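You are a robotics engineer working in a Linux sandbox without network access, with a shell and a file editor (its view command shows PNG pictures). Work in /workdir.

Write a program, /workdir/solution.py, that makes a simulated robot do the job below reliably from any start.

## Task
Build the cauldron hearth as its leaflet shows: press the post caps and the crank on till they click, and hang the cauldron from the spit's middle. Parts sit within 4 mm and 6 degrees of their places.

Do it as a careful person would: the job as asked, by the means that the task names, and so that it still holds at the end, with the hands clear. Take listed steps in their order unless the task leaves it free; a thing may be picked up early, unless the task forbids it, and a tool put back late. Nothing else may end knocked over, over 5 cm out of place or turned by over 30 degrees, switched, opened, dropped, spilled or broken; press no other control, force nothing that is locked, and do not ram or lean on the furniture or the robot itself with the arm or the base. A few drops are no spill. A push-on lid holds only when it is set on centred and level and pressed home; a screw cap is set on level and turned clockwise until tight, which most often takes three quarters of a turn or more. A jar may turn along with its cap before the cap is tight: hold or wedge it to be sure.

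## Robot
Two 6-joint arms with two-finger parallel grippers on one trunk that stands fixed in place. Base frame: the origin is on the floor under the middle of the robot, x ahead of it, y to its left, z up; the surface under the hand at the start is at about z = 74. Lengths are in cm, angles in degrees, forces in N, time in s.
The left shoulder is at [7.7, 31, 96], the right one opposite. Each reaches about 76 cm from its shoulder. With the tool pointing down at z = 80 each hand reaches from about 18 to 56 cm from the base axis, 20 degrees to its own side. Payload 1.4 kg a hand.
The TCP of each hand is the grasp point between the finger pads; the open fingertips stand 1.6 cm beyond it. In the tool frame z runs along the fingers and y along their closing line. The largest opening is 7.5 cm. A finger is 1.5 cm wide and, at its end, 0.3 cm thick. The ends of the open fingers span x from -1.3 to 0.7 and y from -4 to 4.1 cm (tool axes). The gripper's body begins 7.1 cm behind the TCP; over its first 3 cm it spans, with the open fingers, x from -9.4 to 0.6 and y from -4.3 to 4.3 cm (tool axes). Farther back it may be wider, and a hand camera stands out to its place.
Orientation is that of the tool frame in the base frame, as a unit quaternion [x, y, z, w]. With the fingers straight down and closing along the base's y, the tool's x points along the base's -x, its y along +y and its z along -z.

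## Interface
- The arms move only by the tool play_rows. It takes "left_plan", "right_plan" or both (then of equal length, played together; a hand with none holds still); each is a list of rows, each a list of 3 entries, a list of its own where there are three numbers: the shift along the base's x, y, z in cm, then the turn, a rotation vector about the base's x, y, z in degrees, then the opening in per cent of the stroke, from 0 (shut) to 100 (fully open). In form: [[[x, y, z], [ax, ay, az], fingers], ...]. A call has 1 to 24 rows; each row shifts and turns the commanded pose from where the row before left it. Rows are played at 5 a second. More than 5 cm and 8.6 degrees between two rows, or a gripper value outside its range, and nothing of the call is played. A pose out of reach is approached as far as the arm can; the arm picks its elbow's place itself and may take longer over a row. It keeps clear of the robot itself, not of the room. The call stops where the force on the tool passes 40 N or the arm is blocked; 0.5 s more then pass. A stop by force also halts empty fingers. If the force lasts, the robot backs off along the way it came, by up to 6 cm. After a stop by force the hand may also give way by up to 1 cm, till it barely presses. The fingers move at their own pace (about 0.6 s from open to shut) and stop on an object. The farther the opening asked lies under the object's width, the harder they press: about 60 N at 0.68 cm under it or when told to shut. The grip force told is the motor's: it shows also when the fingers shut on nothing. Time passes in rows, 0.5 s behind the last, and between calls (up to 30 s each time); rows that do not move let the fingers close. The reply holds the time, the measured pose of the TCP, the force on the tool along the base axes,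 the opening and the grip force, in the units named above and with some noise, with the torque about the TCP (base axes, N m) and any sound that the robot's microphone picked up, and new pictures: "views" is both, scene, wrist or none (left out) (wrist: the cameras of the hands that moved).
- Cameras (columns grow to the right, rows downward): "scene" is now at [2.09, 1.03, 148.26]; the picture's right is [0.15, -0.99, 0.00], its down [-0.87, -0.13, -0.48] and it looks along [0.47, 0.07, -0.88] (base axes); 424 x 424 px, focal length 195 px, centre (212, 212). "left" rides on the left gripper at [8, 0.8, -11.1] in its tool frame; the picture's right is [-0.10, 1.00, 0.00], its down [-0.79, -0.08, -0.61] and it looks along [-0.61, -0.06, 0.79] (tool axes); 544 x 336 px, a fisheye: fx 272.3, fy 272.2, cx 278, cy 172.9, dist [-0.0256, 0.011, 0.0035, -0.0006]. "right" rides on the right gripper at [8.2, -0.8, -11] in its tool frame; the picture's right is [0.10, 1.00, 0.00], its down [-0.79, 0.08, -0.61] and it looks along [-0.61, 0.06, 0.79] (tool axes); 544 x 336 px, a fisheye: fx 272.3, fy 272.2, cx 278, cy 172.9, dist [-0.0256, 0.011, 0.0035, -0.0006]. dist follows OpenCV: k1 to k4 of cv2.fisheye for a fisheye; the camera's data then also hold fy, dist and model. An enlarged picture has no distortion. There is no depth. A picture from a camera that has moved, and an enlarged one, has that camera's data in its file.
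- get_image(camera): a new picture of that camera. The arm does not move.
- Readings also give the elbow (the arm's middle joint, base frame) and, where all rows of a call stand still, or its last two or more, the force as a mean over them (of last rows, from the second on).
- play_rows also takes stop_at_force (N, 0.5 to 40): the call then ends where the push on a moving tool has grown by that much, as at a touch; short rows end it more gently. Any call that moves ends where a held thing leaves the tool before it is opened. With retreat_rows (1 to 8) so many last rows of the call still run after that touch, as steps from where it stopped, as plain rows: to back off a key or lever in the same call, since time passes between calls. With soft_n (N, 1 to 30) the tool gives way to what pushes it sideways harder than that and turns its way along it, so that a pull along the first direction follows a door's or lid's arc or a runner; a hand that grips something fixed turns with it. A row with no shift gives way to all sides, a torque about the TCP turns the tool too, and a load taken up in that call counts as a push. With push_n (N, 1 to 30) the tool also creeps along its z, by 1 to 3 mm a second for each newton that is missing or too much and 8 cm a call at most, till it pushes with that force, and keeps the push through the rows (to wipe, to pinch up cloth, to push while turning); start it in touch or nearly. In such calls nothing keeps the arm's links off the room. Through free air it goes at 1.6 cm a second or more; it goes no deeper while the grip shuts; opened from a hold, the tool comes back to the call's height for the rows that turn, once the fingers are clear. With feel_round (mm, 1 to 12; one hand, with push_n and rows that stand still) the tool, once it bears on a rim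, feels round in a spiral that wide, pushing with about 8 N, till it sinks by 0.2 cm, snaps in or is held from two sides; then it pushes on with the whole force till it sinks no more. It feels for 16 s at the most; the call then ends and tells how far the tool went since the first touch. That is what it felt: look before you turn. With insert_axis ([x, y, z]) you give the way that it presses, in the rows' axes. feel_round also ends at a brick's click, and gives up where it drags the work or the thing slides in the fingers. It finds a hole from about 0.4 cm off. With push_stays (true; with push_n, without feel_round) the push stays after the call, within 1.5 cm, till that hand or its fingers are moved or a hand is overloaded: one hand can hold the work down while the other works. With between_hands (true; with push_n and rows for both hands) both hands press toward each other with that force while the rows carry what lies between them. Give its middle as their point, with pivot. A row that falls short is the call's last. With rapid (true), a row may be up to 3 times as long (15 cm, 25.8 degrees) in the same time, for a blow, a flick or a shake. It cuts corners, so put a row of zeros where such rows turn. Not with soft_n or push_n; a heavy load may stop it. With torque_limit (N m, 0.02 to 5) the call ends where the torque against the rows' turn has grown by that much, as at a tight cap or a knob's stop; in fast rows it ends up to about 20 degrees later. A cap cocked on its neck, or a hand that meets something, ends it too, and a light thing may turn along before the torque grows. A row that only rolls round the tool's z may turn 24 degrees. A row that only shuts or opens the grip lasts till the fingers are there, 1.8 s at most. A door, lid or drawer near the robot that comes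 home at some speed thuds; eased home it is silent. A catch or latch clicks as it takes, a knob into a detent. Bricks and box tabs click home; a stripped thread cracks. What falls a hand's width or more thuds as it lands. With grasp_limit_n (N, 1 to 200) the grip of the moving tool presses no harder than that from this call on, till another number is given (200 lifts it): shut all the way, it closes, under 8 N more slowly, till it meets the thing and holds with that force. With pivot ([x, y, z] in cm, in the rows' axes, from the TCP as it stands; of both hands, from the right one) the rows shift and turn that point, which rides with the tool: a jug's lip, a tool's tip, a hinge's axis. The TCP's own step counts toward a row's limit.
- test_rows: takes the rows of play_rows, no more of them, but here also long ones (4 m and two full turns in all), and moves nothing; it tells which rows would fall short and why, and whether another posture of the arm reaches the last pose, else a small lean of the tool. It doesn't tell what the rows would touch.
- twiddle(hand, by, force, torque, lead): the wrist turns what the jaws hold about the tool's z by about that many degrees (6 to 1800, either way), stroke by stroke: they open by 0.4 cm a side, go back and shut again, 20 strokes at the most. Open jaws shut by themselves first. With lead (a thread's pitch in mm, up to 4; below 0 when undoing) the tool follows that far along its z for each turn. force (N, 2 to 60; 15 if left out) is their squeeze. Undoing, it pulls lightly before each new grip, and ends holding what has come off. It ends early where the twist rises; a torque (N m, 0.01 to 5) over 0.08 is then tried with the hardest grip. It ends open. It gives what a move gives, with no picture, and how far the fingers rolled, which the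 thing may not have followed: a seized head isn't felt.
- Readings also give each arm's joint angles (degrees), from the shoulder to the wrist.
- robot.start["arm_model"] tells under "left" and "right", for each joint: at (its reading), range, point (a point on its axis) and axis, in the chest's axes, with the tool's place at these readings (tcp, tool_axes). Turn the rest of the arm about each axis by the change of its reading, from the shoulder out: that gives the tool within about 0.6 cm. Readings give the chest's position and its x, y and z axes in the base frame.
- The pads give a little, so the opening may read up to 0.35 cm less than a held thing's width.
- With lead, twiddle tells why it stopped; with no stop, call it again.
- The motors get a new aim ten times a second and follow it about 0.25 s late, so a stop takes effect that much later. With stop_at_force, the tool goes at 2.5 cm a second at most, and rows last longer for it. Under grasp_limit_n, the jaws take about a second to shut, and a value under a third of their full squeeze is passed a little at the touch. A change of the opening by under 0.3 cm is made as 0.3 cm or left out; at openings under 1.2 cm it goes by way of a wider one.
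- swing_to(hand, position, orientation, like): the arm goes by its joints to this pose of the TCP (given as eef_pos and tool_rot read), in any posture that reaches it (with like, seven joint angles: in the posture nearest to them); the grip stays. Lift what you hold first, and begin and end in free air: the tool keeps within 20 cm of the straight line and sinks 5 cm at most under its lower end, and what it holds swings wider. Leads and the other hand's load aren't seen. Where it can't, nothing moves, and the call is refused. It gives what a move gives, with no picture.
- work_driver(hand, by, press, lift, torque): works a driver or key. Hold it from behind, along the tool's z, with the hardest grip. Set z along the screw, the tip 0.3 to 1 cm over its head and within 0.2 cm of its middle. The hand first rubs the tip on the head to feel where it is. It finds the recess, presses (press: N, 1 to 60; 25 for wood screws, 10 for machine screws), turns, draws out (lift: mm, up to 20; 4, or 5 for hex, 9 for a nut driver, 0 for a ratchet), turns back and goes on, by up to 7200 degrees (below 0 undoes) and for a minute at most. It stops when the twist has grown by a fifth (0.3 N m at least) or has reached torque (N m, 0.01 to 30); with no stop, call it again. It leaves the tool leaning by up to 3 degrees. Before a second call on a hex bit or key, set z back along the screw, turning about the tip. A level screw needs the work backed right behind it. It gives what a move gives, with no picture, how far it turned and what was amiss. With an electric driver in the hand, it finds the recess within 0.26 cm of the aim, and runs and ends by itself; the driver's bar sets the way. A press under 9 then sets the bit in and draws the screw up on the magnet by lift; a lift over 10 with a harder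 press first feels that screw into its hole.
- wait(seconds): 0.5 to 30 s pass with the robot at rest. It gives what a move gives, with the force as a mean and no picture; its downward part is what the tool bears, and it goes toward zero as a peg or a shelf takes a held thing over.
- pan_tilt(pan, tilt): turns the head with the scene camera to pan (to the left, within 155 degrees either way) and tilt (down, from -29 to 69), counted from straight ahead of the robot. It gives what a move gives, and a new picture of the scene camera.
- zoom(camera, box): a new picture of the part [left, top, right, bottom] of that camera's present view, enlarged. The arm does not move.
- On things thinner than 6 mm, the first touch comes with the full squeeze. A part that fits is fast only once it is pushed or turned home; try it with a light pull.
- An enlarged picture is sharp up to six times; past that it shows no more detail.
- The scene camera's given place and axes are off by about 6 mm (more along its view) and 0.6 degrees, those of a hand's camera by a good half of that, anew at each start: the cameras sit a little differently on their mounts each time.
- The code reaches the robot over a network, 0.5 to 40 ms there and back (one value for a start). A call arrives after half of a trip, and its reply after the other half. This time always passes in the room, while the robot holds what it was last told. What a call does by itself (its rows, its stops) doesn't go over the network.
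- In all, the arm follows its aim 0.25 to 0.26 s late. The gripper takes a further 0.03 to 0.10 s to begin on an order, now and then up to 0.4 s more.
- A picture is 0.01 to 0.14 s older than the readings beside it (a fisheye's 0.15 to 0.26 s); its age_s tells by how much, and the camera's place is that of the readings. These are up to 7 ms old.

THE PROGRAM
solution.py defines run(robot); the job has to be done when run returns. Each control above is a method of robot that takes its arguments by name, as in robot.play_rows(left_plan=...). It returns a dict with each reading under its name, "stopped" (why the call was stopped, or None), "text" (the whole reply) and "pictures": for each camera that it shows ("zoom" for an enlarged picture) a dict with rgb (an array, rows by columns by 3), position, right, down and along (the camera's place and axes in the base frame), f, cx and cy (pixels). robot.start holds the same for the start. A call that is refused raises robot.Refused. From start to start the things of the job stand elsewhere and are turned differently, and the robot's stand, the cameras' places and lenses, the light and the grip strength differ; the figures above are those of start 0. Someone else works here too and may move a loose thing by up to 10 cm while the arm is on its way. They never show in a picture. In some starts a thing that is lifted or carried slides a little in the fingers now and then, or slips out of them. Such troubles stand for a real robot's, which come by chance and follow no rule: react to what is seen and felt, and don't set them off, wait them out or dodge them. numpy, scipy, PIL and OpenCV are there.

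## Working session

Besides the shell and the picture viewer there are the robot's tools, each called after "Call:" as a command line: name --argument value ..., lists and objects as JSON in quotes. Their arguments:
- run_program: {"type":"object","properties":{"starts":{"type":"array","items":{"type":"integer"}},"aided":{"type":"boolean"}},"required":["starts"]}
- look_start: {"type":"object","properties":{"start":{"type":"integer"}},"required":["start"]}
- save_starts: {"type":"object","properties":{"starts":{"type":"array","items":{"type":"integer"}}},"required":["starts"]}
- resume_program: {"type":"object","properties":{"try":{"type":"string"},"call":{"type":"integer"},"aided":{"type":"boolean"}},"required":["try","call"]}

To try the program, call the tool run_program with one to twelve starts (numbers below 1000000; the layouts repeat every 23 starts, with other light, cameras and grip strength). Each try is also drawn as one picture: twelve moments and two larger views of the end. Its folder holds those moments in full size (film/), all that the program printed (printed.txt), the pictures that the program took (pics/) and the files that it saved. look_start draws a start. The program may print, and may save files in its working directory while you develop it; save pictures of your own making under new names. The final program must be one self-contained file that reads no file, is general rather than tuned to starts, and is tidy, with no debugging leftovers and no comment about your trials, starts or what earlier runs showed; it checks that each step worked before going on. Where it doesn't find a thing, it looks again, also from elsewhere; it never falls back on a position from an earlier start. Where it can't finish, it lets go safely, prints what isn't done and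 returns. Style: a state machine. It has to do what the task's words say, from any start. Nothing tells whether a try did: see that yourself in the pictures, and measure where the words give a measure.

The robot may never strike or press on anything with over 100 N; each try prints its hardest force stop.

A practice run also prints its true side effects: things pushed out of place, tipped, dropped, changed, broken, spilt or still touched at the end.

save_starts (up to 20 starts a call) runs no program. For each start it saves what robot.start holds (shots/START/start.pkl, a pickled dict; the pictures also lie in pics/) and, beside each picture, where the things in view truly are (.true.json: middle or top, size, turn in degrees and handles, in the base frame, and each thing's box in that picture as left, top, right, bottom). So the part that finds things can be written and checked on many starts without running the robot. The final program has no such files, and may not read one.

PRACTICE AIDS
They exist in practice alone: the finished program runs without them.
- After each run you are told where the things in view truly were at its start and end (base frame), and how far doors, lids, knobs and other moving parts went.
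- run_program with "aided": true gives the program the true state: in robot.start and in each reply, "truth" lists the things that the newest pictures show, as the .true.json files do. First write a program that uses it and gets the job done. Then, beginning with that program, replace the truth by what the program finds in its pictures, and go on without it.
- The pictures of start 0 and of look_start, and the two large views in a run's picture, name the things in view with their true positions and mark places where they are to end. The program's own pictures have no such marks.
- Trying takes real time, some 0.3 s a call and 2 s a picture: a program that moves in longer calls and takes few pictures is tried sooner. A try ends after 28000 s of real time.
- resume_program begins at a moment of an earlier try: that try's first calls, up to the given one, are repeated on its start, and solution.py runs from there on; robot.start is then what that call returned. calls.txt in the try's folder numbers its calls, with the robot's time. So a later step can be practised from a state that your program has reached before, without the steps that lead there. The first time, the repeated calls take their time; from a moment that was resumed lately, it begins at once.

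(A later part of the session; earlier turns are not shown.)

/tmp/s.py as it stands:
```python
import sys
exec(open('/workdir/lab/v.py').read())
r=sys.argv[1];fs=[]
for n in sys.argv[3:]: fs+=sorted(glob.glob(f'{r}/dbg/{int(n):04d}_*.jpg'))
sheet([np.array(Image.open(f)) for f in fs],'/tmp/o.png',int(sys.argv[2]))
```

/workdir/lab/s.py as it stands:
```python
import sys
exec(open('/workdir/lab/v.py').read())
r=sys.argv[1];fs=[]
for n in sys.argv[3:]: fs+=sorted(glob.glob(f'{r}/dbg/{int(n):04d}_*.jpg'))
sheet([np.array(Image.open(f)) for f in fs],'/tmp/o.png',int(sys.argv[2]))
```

```bash
cd /workdir && cp old/release_6.py solution.py; awk '$1>=400 && $1<=600' runs/064_start243/full.txt | grep -v "guess" | cut -c1-140; python3 lab/s.py runs/064_start243 5 $(ls runs/064_start243/dbg | awk -F_ '$1+0>=425 && $1+0<=480{print $1+0}' | uniq | head -14)
```

```text
404 - hand_over 20s
405 see post [0. 0.91] h 0.03 p 0.03 0.2
406 - carry 3s
408 see post [0. 0.96] h 0.00 p 0.04 0.7
409 at [0.22 0.46 2.66] [11. -7.8 -0.2] F [1.7 1. -0.2] w 1.91
411 see post [0. 0.96] h 0.00 p 0.01 0.4
412 at [0.6 0.64 3.17] [12. -8.9 0.1] F [0.4 0.6 -0.] w 1.91
413 at [0.43 0.39 2.4] [11.3 -8.6 0.1] F [0.3 0.1 -0.3] w 1.91
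414 at [0.29 0.39 2.35] [11.2 -8.3 0.1] F [-0. 0.1 -0.7] w 1.91
416 see post [0. 0.96] h 0.00 p 0.01 0.3
417 at [0.37 0.54 2.42] [11.5 -8.7 0.1] F [-0. 0. 0.2] w 1.91
418 at [0.21 0.27 1.79] [11. -8.1 -0.2] F [0.4 -0.1 -0.1] w 1.91
419 at [0.31 0.37 2.01] [11.3 -8.5 -0.1] F [-0.4 -0.4 0.1] w 1.91
420 at [0.12 0.49 1.68] [11.3 -8.1 0.1] F [1.9 0.2 3.3] w 1.91
421 at [-0.25 -0.51 1.13] [10.8 -7.3 -0.4] F [1.8 1.6 1.4] w 1.92
422 at [-0.27 -0.33 0.26] [-0.5 0.9 -0.2] F [-2. -1.8 1.2] w 1.92
423 at [-0.08 -0.33 0.38] [-0.3 0.4 0.] F [3.2 1.3 0.4] w 1.91
424 at [0.06 -0.46 0.54] [-0.4 0. 0.1] F [3.2 2.5 -2.1] w 1.91
426 see post [0.25 0.96] h 0.08 p 0.64 2.5
427 at [0.05 0.56 0.85] [9.7 6.5 -0.5] F [2.2 3.8 -3.8] w 1.93
428 at [0.06 0.56 0.9] [9.8 6.5 -0.5] F [2. 3.3 -3.2] w 1.93
430 see post [0. 0.95] h 0.03 p 0.53 2.1
431 at [0.16 0.3 1.12] [10.4 7.1 -0.7] F [-0.5 2.3 -3.6] w 1.93
432 at [0.16 0.3 1.12] [10.4 7.1 -0.7] F [0.6 3.1 -5.] w 1.93
433 at [0.15 0.3 1.47] [10.8 7.9 -0.6] F [-0.5 2.3 -6.1] w 1.93
434 at [0.06 0.21 1.8] [11.2 8.5 -0.6] F [4.6 4.8 -7.1] w 1.95
435 at [0.01 0.17 1.84] [10.9 8.5 -0.9] F [3.2 3.3 -7.2] w 1.95
436 at [-0.05 0.23 2.02] [10.9 8.7 -0.9] F [0.9 1.5 -7.2] w 1.95
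437 at [-0.15 0.33 2.21] [11.2 8.9 -0.6] F [0.7 1.4 -6.5] w 1.95
439 see post [0. 0.95] h 0.02 p 0.24 1.0
440 at [-0.01 0.19 2.12] [11.4 8.6 -0.2] F [2.8 2.2 -5.9] w 1.95
441 at [-0.18 0.37 2.11] [11.4 8.6 0.] F [5. 2.8 -5.3] w 1.95
442 at [-0.31 0.3 2.02] [11.5 8. -0.2] F [5.7 3.3 -3.2] w 1.95
443 at [0.34 -0.73 1.88] [11.5 8.4 -0.3] F [4.1 3.6 -1.6] w 1.93
444 at [-0.02 -0.85 2.08] [-0.5 1. -0.1] F [-0.1 -1.5 -0.7] w 1.92
445 at [-1.22 -0.58 5.41] [0.7 2.6 2.3] F [0.8 0.6 -0.8] w 1.92
446 at [-2.73 -0.38 10.08] [2.1 4.2 4.8] F [-2. -1.2 -0.6] w 1.92
447 at [-2.74 -0.36 10.1] [2.2 4.2 4.8] F [-0.9 -0.6 -0.6] w 1.92
449 see post [0. 0.95] h 0.01 p 1.02 3.7
450 at [0.03 0.37 2.77] [10.9 -7.5 0.5] F [1.4 0.8 -0.3] w 1.92
452 see post [0. 0.96] h 0.01 p 0.30 1.3
453 at [0.39 0.56 2.57] [11.6 -8.7 0.2] F [1.4 0.7 -0.5] w 1.92
454 at [0.16 0.43 2.23] [11.2 -8.2 0.1] F [-0.5 -0.9 0.] w 1.92
455 at [0.22 0.5 2.34] [11.3 -8.3 0.2] F [-1.4 -0.9 0.1] w 1.92
457 see post [0. 0.96] h 0.00 p 0.03 0.2
458 at [0.26 0.54 2.09] [11.3 -8.5 -0.] F [0.9 0.3 0.1] w 1.92
459 at [0.27 0.56 1.88] [11.5 -8.3 -0.1] F [-1. -1.4 3.2] w 1.92
460 at [-0.03 -0.07 1.54] [11.3 -7.8 -0.4] F [2.8 2.4 1.6] w 1.92
461 at [0.07 0.3 0.83] [0.3 -0. -0.] F [1.2 0.3 2.8] w 1.92
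461 - insert 67s
462 at [0.15 0.24 0.76] [0.3 -0.1 0.1] F [0.5 0.8 1.5] w 1.92
463 at [0.23 0.45 0.8] [1. -0.2 0.1] F [1.6 0.5 0.8] w 1.91
465 see post [0. 0.96] h 0.00 p 0.15 0.6
465 setback: the post has gone past its opening
468 - recover 4s
469 see post [0. 0.93] h 0.00 p 0.06 0.4
470 - carry 2s
472 see post [0. 0.96] h 0.00 p 0.06 0.3
473 at [0.65 0.6 3.32] [11.2 -8.9 -0.1] F [3.2 2.1 -1.2] w 1.91
475 see post [0. 0.96] h 0.00 p 0.01 0.1
476 at [0.39 0.41 2.61] [11.5 -8.7 -0.1] F [0.4 0.6 0.] w 1.91
477 at [0.09 0.29 2.21] [11. -8. 0.1] F [-2.1 -1. 0.4] w 1.91
478 at [0.18 0.4 2.11] [11.3 -8.2 0.1] F [-1.6 -0.7 0.3] w 1.91
479 at [0.21 0.34 2.15] [11.2 -8.1 0.1] F [-0.5 0. -0.7] w 1.91
481 see post [0. 0.96] h 0.00 p 0.01 0.1
482 at [0.44 0.49 2.4] [11.6 -8.6 -0.1] F [0.3 -0.1 0.6] w 1.91
483 at [0.41 0.37 2.06] [11.2 -8.8 -0.1] F [0.7 0.3 0.1] w 1.91
484 at [0.4 0.39 2.08] [11.5 -8.7 -0.1] F [1.1 0.3 0.9] w 1.91
485 at [0.27 0.35 2.07] [11.4 -8.3 0.1] F [-1.5 -1.2 0.2] w 1.91
486 at [0.21 0.5 1.95] [11.7 -8.3 0.1] F [0.1 -0.5 3.4] w 1.91
487 at [-0.15 -0.25 1.45] [10.9 -7.7 0.1] F [1.8 1.8 1.8] w 1.92
488 at [-0.11 0.04 0.84] [0.1 0.4 0.3] F [2. 1. 2.5] w 1.92
488 - insert 20s
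489 at [-0.02 0.21 0.78] [0.4 -0.1 0.6] F [0.4 0.2 1.8] w 1.91
490 at [0.02 0.26 0.86] [0.5 -0. 0.5] F [0.7 -0. 0.8] w 1.91
492 see post [0. 0.97] h 0.01 p 0.15 0.6
493 at [0.03 0.23 0.43] [0.3 -0.5 0.6] F [1.6 1.5 1.5] w 1.91
493 - push 5s
494 at [-0.01 0.38 0.58] [0.6 -0.9 0.9] F [1.1 0.3 0.4] w 1.91
496 - release 4s
497 see post [0.2 0.96] h 0.07 p 0.05 0.3
497 miss [0.51 0.29 2.61]
499 see post [0.47 0.96] h 0.20 p 0.23 0.3
499 miss [0.2 0.16 1.68]
499 placed post miss [0.2 0.16 1.68] true off 514s
499 - choose 0s
499 - look_ahead 4s
499 plan post left w 1.20 pad [-0.3 0. 6.2] z [0.8 0. -0.6] off 4.50
504 see post [0. 0.99] h 0.05 p 0.08 0.5
506 see post [0. 0.96] h 0.02 p 0.05 0.1
511 - pick 13s
512 see post [0. 0.9] h 0.02 p 0.20 0.9
513 - carry 5s
515 see post [0.57 0.96] h 0.23 p 0.05 0.2
516 at [0.45 -0.25 2.68] [-10.7 -8.4 0.2] F [1. -1. -0.5] w 1.11
518 see post [0.41 0.96] h 0.23 p 0.04 0.3
519 at [0.43 -0.4 2.64] [-11.2 -8.9 -0.1] F [-0. -0.2 0.4] w 1.11
520 at [0.29 -0.31 2.27] [-11. -8.5 -0.1] F [-0.2 0. -0.3] w 1.11
522 see post [0.39 0.96] h 0.15 p 0.03 0.1
523 at [0.26 -0.32 2.03] [-11.2 -8.3 0.1] F [-0.2 -0.2 0.4] w 1.11
524 at [0.24 -0.26 1.58] [-11.1 -8.3 0.1] F [-0.2 0.3 3.] w 1.11
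525 at [-0.08 0.17 1.43] [-10.9 -8.3 -0.1] F [1.3 -2.4 1.6] w 1.11
526 at [-0.37 -0.09 0.16] [-0.1 0.7 -0.2] F [0.6 0.1 0.2] w 1.11
526 - insert 14s
527 at [-0.27 -0.06 0.06] [0. 0.3 -0.] F [-1.6 0.4 1.9] w 1.11
529 see post [0.38 0.94] h 0.23 p 0.04 0.4
530 at [-0.12 0.09 0.16] [0.2 0.1 -0.1] F [-0.6 0.3 3.6] w 1.11
530 - push 4s
531 at [-0.02 0.08 0.25] [0.1 -0.3 -0.1] F [-0. -0.4 1.3] w 1.11
533 - release 2s
534 see post [0.4 0.99] h 0.06 p 0.05 0.6
534 miss [-0. 0.03 0.99]
534 placed post miss [-0. 0.03 0.99] true off 556s
534 - choose 0s
534 plan spit right w 0.80 pad [0. 0. -2.2] z [0.2 0.3 -1.] off 3.00
538 see spit [0.56 0.59] h 0.21 p 0.27 0.9
539 see spit [0.56 0.61] h 0.03 p 0.02 0.1
541 see spit [0.55 0.69] h 0.14 p 0.07 0.6
546 - pick 12s
547 see spit [0.6 0.92] h 0.12 p 0.09 0.4
549 - carry 6s
551 see spit [0.59 0.87 0.76 0.67] h 0.32 p 0.04 0.1
552 at [0.02 -0.14 2.82] [0.2 0. -0.1] F [0.1 0.5 0.1] w 0.68
554 see spit [0.7 0.79 0.55 0.73] h 0.18 p 0.02 0.1
555 at [0.02 -0.05 2.17] [0. 0. -0.1] F [-1.2 -1.1 -0.2] w 0.68
557 see spit [0.69 0.86 0.56 0.75] h 0.06 p 0.02 0.1
558 at [0.12 0.08 2.29] [0.6 0. -0.3] F [-1.3 -1.4 0.6] w 0.68
559 at [0.17 0.11 2.24] [0.1 0. 0.2] F [0. -0.4 0.5] w 0.68
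560 at [0.17 0.09 2.21] [0.1 0. -0.1] F [-1. -1.1 1.] w 0.68
561 at [0.21 0.09 2.16] [-0.1 -0. -0.1] F [0.4 0.7 1.4] w 0.68
562 at [0.05 0.12 2.22] [0.3 0. -0.1] F [1.6 1.5 1.8] w 0.68
563 at [0.12 -0.08 2.17] [0.1 0. -0.1] F [-0.7 -0.7 2.1] w 0.68
564 at [0.11 -0.04 2.15] [0.1 0. -0.1] F [-0.6 -0.1 2.2] w 0.68
565 at [0.03 0.01 2.11] [0.2 0. -0.1] F [0.4 0.7 2.5] w 0.68
566 at [0.18 0.1 1.98] [0.4 0. -0.2] F [-0.7 -0.6 4.1] w 0.68
567 at [0.19 0.16 1.93] [0.4 0. -0.2] F [-0.9 -1. 4.6] w 0.68
568 at [0.24 0.21 1.9] [0.2 0. -0.2] F [-0.9 -0.7 4.7] w 0.68
569 at [0.32 0.1 1.88] [0.2 0. -0.2] F [0.5 0.9 4.4] w 0.68
570 at [0.28 0.23 1.85] [0.3 0. -0.] F [0.1 0.5 4.9] w 0.68
571 at [-0.18 0.04 0.74] [0.5 0. 0.] F [0.2 0.1 0.8] w 0.68
571 - insert 25s
572 at [-0.11 -0.03 -0.04] [0.2 0. -0.1] F [-0.4 -1.1 3.3] w 0.68
573 at [-0.13 -0. 0.08] [0.2 0. -0.1] F [0.4 -0. 1.8] w 0.68
575 see spit [0.67 0.85 0.69 0.92] h 0.25 p 0.04 1.5
576 at [0.02 -0. -0.17] [-0.2 -0. -0.1] F [0.8 1. 4.4] w 0.68
576 - push 6s
577 at [0.06 0.01 -0.02] [-0.2 -0. -0.1] F [-0.8 -0.7 1.4] w 0.68
580 - release 4s
581 see spit [0.68 0.67 0.4 0.56] h 0.05 p 0.04 0.3
581 miss [0.41 0.35 0.68]
584 see spit [0.85 0.45 0.3 0.32] h 0.34 p 0.07 0.6
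584 miss [0.37 0.78 3.3]
587 see spit [0.57 0.64 0.79 0.57] h 0.38 p 0.08 1.5
587 miss [0.55 0.25 0.12]
587 setback: the spit doesn't sit right
591 see post [0.73 0.49] h 0.09 p 0.01 1.8
593 see post [0.72 0.23] h 0.24 p 0.01 0.8
593 - recover 6s
600 inspect spit 0.00 [0.43 0.33] [57.4 9.2 92.1]
```

View /tmp/o.png

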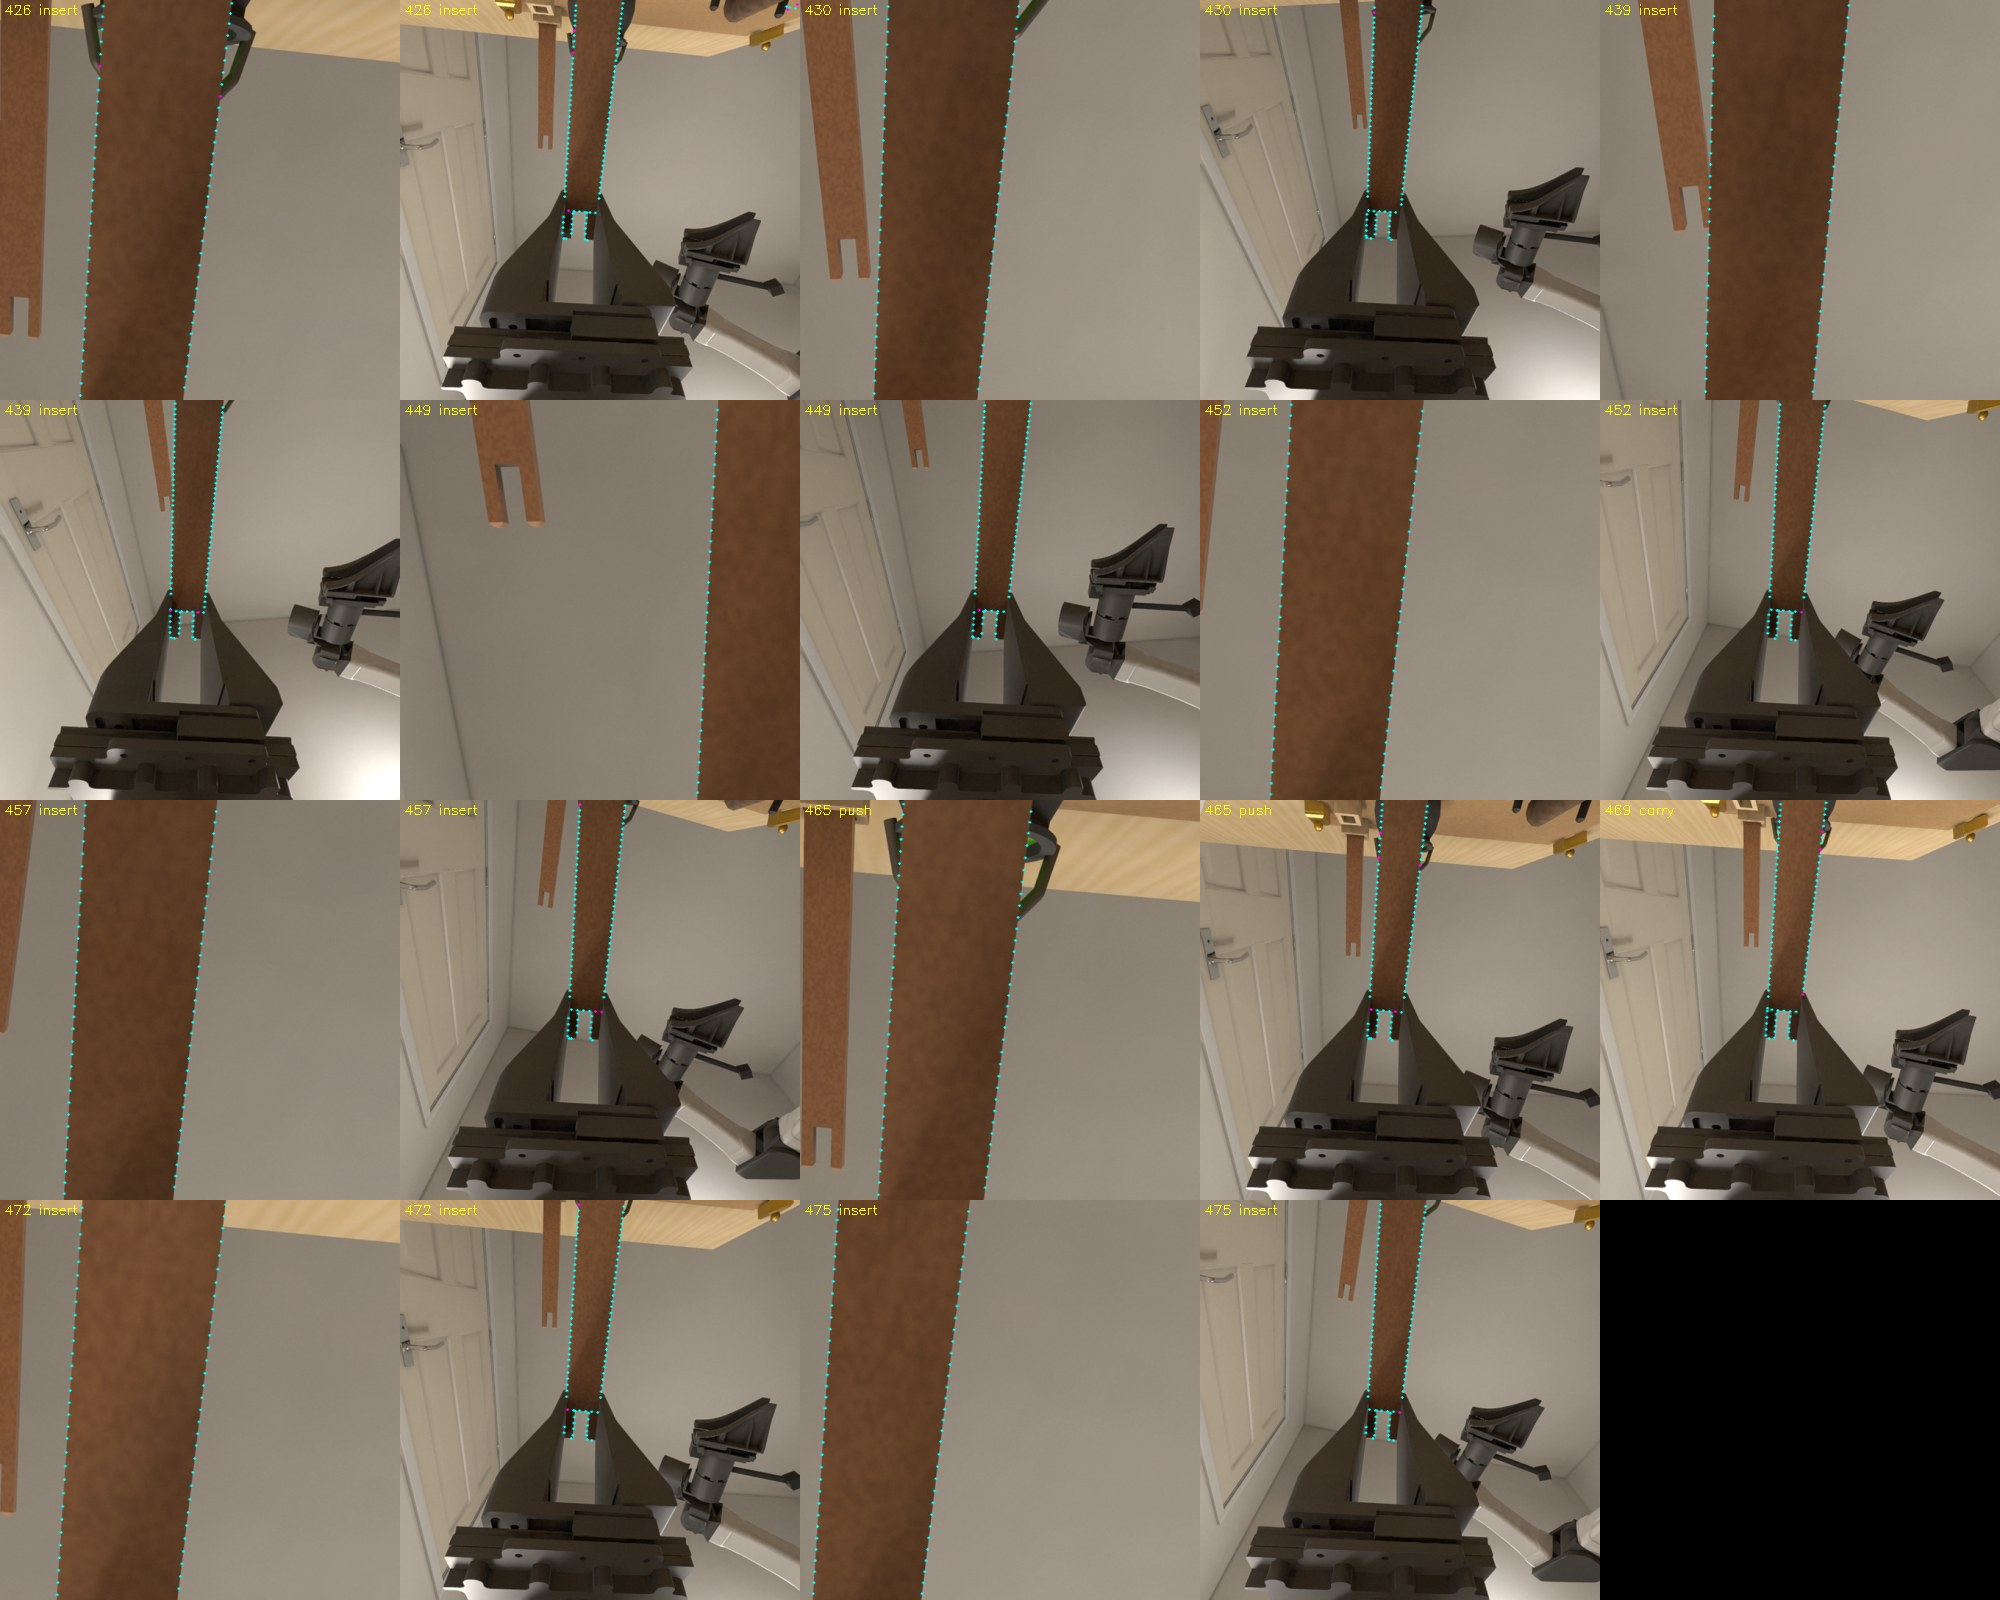

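```bash
cd /workdir && cat src/65_seats.py; awk '$1>=360 && $1<=404' runs/064_start243/full.txt | grep -v "guess" | cut -c1-140
```

```text
# ---------------------------------------------------------------- where the parts belong

FIRM_PUSH, HARDEST_PUSH = 17, 28


class Seat:
    """A part's place in the model.

    The part comes in along way (in its own axes). Its tip meets the opening when it has depth left to go;
    it is carried there from stand_off short of its place and pushed in with push newtons. turns are the
    angles about its own z at which it may be put on, each with its drawback. lows are the sides that may
    lead when it has to enter leaning. The seat yields by give before it resists. play is how far the part can
    shift (cm) and turn (degrees) in its place."""

    def __init__(self, kind, base, local, depth, stand_off, way=-EZ, tip=(0, 0, 0), push=3.0, clicks=False,
                 turns=((0, 0.0),), lows=(), give=0.0, play=((0.1, 0.1, 0.03), (0.5, 0.5, 1))):
        self.kind, self.base, self.local, self.part = kind, base, local, None
        self.turns, self.turn, self.lows = turns, 0, np.reshape(lows, (-1, 3))
        self.depth, self.stand_off, self.push, self.clicks = depth, stand_off, push, clicks
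        self.entry = depth - min(0.45, 0.55 * depth)
        self.local_way, self.tip = np.array(way, float), np.array(tip, float)
        self.give, self.play, self.clicked = give, play, False
        self.setbacks = self.presses = self.adjustments = 0
        self.earlier = []

    @property
    def bases(self):
        """The parts that it rests on."""
        return [self.base.part] if isinstance(self.base, Seat) else []

    @property
    def T(self):
        if not isinstance(self.base, Seat):
            return self.base.T @ self.local
        nominal = self.base.T
        return (self.base.kind.nearest(self.base.part.T, nominal) if self.base.part else nominal) @ self.turned()

    def yet_to_come(self):
        """The parts that aren't on yet but will be by this seat's turn."""
        return [Frame(seat.T, shape=seat.kind.shape) for seat in self.earlier if not seat.part]

    def turned(self):
        return self.local @ pose(turn(EZ, self.turn))

    @property
    def way(self):
        return self.T[:3, :3] @ self.local_way

    def short(self, distance):
        return shift(-distance * self.way) @ self.T

    def course(self):
        """The part's poses from its place outward."""
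        return [self.short(d) for d in (0, self.depth, self.stand_off)]

    def watch(self):
        T = self.course()[-2]
        return carry(T, self.tip), self.way, T

    def miss(self, part):
        """How far (cm) a part's tip lies short of its place and beside it, and by how many degrees it is turned."""
        T = self.kind.nearest(part.T, self.T)
        off = carry(self.T, self.tip) - carry(T, self.tip)
        return off @ self.way, np.linalg.norm(np.cross(off, self.way)), gap(T, self.T)[1]

    def has_entered(self, part, slack=0.0):
        short, beside, _ = self.miss(part)
        return short < self.entry + slack and beside < 0.35 and abs(part.T[:3, 2] @ self.T[:3, 2]) > 0.98

    def holds(self, part, slack=0.3):
        short, beside, turned = self.miss(part)
        return np.hypot(max(short, 0), beside) < slack and turned < 17 * slack

    def awry(self, part):
        """How far a part that is on still needs adjusting, as a share of what will pass."""
        return 0.0

    def way_out(self, part):
        """The poses by which a part gets clear, if it is in the seat or at its opening."""
        short, beside, _ = self.miss(part)
        if short < self.depth + 1 and beside < 1:
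            return [shift(-(1.5 + max(self.depth - short, 0)) * self.way) @ part.T]
        return []

    def guesses(self, part):
        """The poses that a part may have come to once it was let go here."""
        return [part.T, self.kind.nearest(self.T, part.T)]

    def rest(self, part):
        """Keep the estimate of a seated part within the play that it has there."""
        T, (cm, degrees) = self.kind.nearest(self.T, part.T), self.play
        axes, limit = self.T[:3, :3], np.array([cm, np.radians(degrees)])
        part.T = nudge(T, (np.clip(twist(part.T, T).reshape(2, 3) @ axes, -limit, limit) @ axes.T).ravel())
        part.doubt = spread(np.minimum(cm, 0.3), np.minimum(degrees, 5), part.parent.T[:3, :3].T @ axes)

    def strain(self, arm, hands):
        """What speaks against each of some hand poses for pressing a part till it clicks."""
        if not self.clicks:
            return 0.0
        strength = arm.chain.strength(arm.calibration.posture(hands), self.T[:3, 3], self.way)
        return 30 * np.maximum(np.nan_to_num(FIRM_PUSH / strength) - 0.7, 0) ** 2

    def costs(self, grips, space):
        """For each grip the least that speaks against it here, and the turn and the twin that go with that."""
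        costs, finger_first = [], np.abs(grips.poses[..., :3, 1] @ self.local_way) > 0.9
        for self.turn, drawback in self.turns:
            drawback += self.strain(space.arm, self.T @ grips.poses) + np.where(finger_first, np.inf, 0)
            costs.append(grips.costs(space, self.course(), LEAVE_SLACK, self.watch()) + drawback)
        best = np.hstack(costs).argmin(1)
        return np.hstack(costs).min(1), np.array(self.turns)[best // costs[0].shape[1], 0], best % costs[0].shape[1]


class LogSeat(Seat):
    """A log may roll between the pins till the second lies beside it; the third goes on both."""

    def __init__(self, kind, slab, pile):
        z, depth = (1.91, 0.5) if len(pile) == 2 else (0.7, 1.9)
        super().__init__(kind, slab, pose(ALONG_Y, (*WOODPILE, z)), depth, 5.5 - z, way=EY, push=1.0)
        self.pile, self.below, self.entry = pile, pile[:], max(self.entry, 0.9)

    @property
    def bases(self):
        return [seat.part for seat in self.below]

    @property
    def T(self):
        first = self.pile[0].part
        x = -0.71 if first and first.local[0, 3] < WOODPILE[0] else 0.71
        return self.base.T @ shift((x, -x, 0)[len(self.below)], 0, 0) @ self.local

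    def guesses(self, part):
        return super().guesses(part) if self.below else [self.base.T @ shift(x, 0, 0) @ self.local for x in (0.7, 0, -0.7)]

    def holds(self, part, slack=0.3):
        x, y, z = np.abs(part.local[:3, 3] - carry(inverse(self.base.T), self.T[:3, 3]))
        roll, skew = (0.1, 0) if self.below else (1.4, 15)
        return x < slack + roll and y < 0.85 and z < slack and self.miss(part)[2] < 17 * slack + skew

    def awry(self, part):
        return max(abs(log.local[1, 3] - WOODPILE[1]) for log in [part, *self.bases]) / 0.2

    def rest(self, part):
        alone = not self.below and not self.pile[1].part
        self.play = (1.5 if alone else 0.1, 0.05, 1.0), (1, 20 if alone else 2, 1)
        super().rest(part)


class PostSeat(Seat):
    """A post that is jolted may jam in its socket at a slant, in degrees toward the leaflet."""

    def __init__(self, kind, slab, socket):
        super().__init__(kind, slab, shift(*socket, -HOLE_DEPTH), HOLE_DEPTH, 5.0, lows=rectangle(0.54, 0.72, 0),
                         play=((0.03, 0.03, 0.02), (0.3, 0.2, 1)))
        self.slant = 0.0

    @property
    def T(self):
        return super().T @ pose(turn(EY, self.slant))


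class SpitSeat(Seat):
    """The spit lies in the forks as the posts happen to lean."""

    def __init__(self, kind, slab, posts):
        super().__init__(kind, slab, pose(ALONG_Y, (RECESS[0], 0, SPIT_HEIGHT)), 1.4, 4.0, way=EY,
                         play=((0.05, 0.03, 0.3), (0.2, 0.4, 1)))
        self.posts = posts

    @property
    def bases(self):
        return [seat.part for seat in self.posts]

    @property
    def T(self):
        nominal = self.base.T @ self.local
        if not all(self.bases):
            return nominal
        left, right = (carry(post.T, (0, 0, SPIT_HEIGHT + HOLE_DEPTH)) for post in self.bases)
        return pose(turn_onto(nominal[:3, 2], left - right) @ nominal[:3, :3], (left + right) / 2)


class CrankSeat(Seat):
    """The right hand puts the crank on, turned as it suits, while the left holds the spit by its knob."""

    def __init__(self, *args, **more):
        super().__init__(*args, **more)
        self.entry = 0.62

    def costs(self, grips, space):
        cost, turns, twins = super().costs(grips, space)
        return cost + (np.inf if space.arm.side > 0 else 0), turns, twins

    def guesses(self, part):
        return [part.T @ pose(R) for R in spins(15)]

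    def holds(self, part, slack=0.3):
        """Whether it is on, whichever way it points."""
        short, beside, _ = self.miss(part)
        return np.hypot(max(short, 0), beside) < slack and angle(part.T[:3, 2], self.way) < 17 * slack

    def awry(self, part):
        return gap(part.T, self.T)[1] / 3.5

    def arc(self, part, share):
        """The crank's poses while it is turned for a share of the way till it hangs down."""
        R = self.T[:3, :3].T @ part.T[:3, :3]
        degrees = np.degrees(np.arctan2(R[1, 0], R[0, 0]))
        return [self.T @ pose(turn(EZ, degrees * (1 - k))) for k in np.linspace(0, share, 7)]


class HookSeat(Seat):
    """The cauldron, held by its hook, is let down beside the spit and drawn up to it."""

    # From the seat outward: the x and z of the spit's axis in the cauldron's frame.
    COURSE = ((0.0, 8.25), (0.3, 7.95), (0.9, 7.6), (2.2, 7.6), (4.4, 7.6), (4.4, 4.5), (4.4, -2.0))

    @property
    def T(self):
        """Halfway between the spit's middle and the hearth's, as the spit has play along its axis."""
        T = super().T
        return T @ shift(0, carry(inverse(T), self.base.T[:3, 3])[1] / 2, 0)

    def course(self):
        return [self.T @ shift(-x, 0, HOOK_HEIGHT - z) for x, z in self.COURSE]

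    def way_out(self, part):
        course = self.course()
        distances = [self.kind.apart(T, part.T) for T in course]
        return course[max(np.argmin(distances), 1):] if min(distances) < 2.5 else []

    def watch(self):
        return carry(self.T, self.tip), self.way, self.course()[2]


def make_seats(world):
    """The seats in the order of the leaflet's steps."""
    kinds, slab = world.kinds, world.slab

    def on_slab(name, place, z, depth, stand_off, **more):
        return Seat(kinds[name], slab, shift(*place, z), depth, stand_off, **more)

    def on_spit(sort, name, z, depth, **more):
        return sort(kinds[name], spit, pose(turn(EZ, 90), (0, 0, z)), depth, depth + 2.5, way=EZ, **more)

    logs = []
    for _ in range(3):
        logs.append(LogSeat(kinds["log"], slab, logs))
    rim = circle(0.3, 0, 8)
    posts = [PostSeat(kinds["post"], slab, socket) for socket in SOCKETS]
    spit = SpitSeat(kinds["spit"], slab, posts)
    gear = dict(tip=(0, 0, 0.39), push=1.5, give=0.9, play=((0.04, 0.04, 0.3), (2, 2, 1)))
    hook = inverse(pose(ALONG_Y)) @ pose(turn(EZ, 180), (0, 0, -HOOK_HEIGHT))
    seats = [on_slab("flame", RECESS, -RECESS_DEPTH, RECESS_DEPTH, 4.5),
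             on_slab("ring", RECESS, 0, 2.0 - RECESS_DEPTH, 5.5),
             *logs,
             on_slab("toadstool", TOADSTOOL_HOLE, -HOLE_DEPTH, HOLE_DEPTH, 4.5, lows=rim),
             on_slab("pumpkin", PUMPKIN_HOLE, -HOLE_DEPTH, HOLE_DEPTH, 4.5, lows=rim),
             *posts, spit,
             *[Seat(kinds["cap"], post, shift(0, 0, POST_LENGTH - CAP_DEPTH), CAP_DEPTH, 3.5, clicks=True)
               for post in posts],
             on_spit(Seat, "big gear", -9.23, 2.76, **gear),
             on_spit(Seat, "little gear", -10.03, 1.96, **gear),
             on_spit(CrankSeat, "crank", -10.45, 1.15, push=2.5, clicks=True, play=((0.03, 0.03, 0.1), (0.5, 0.5, 5)),
                     turns=[(a, abs(a) / 45) for a in (0, 45, -45, 90, -90, 135, -135)]),
             HookSeat(kinds["cauldron"], spit, hook, 1.0, 4.0, tip=(0, 0, HOOK_HEIGHT))]
    for i, seat in enumerate(seats):
        seat.earlier = seats[:i]
    return seats
360 at [0.22 -0.22 1.93] [-9.9 -9.9 -0.] F [1.1 0.7 -0.4] w 3.19
361 at [0.13 -0.25 1.5] [-9.9 -9.9 -0.] F [-0.3 -0.4 2.2] w 3.19
362 at [-0.06 0.29 1.11] [-9.2 -10. -0.] F [3.1 -1.1 1.9] w 3.19
363 at [0.09 -0.03 0.36] [0.1 -0.4 0.] F [1.7 1.2 0.3] w 3.19
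363 - insert 18s
364 at [0.13 -0.02 0.09] [0. -0.4 0.] F [-0.5 -0.4 -0.] w 3.19
365 see pumpkin [0.95 0.93] h 0.09 p 0.02 0.1
366 at [0.08 0.02 -0.12] [0.2 -0.6 0.] F [-0. -0.1 3.7] w 3.19
366 - push 4s
367 at [0.18 0.04 0.01] [0.7 -1.2 0.] F [0.6 0.5 0.2] w 3.19
369 - release 3s
370 see pumpkin [0.94 0.95] h 0.14 p 0.14 0.2
370 miss [0.01 0.08 1.9]
370 placed pumpkin miss [0.01 0.08 1.9] true off 352s
370 - choose 0s
370 - look_ahead 10s
370 plan post left w 2.00 pad [0. 0. 10.] z [1. 0. -0.2] off 3.00
375 see post [0. 0.96] h 0.05 p 0.10 0.3
377 see post [0. 0.96] h 0.08 p 0.10 0.1
386 - pick 16s
387 see post [0. 0.95] h 0.04 p 0.06 0.4
387 - carry 2s
389 see post [0. 0.93] h 0.00 p 0.03 0.2
393 see post [0. 0.92] h 0.10 p 0.27 0.3
395 see post [0. 0.92] h 0.03 p 0.07 0.3
404 - hand_over 20s
```

```bash
cd /workdir && ls && cmp solution.py old/release_6.py && wc -l solution.py src/*
```

```text
__pycache__
dev.sh
doc.txt
lab
ls_starts.py
mont.py
o16.py
o19.py
o20.py
old
pics
release.sh
runs
shots
solution.py
src
start0
v
  3181 solution.py
    11 src/00_head.py
   263 src/10_geometry.py
   291 src/20_vision.py
   103 src/25_colour.py
   233 src/30_kit.py
   323 src/35_world.py
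   162 src/40_kinematics.py
    53 src/45_hand.py
   139 src/50_space.py
   135 src/55_grips.py
   335 src/60_arm.py
   268 src/65_seats.py
   117 src/68_plan.py
   155 src/70_search.py
   577 src/80_job.py
  6346 total
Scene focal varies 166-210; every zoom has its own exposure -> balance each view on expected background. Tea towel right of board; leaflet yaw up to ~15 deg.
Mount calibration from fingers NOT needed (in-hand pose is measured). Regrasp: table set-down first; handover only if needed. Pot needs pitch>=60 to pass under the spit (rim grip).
[ctx3] Cauldron geometry: leaflet orientation needs hand-vs-pot pitch >=72 deg w/ belly grip (mirror orientation >=56) -> needs handover (camera hits table otherwise).
```

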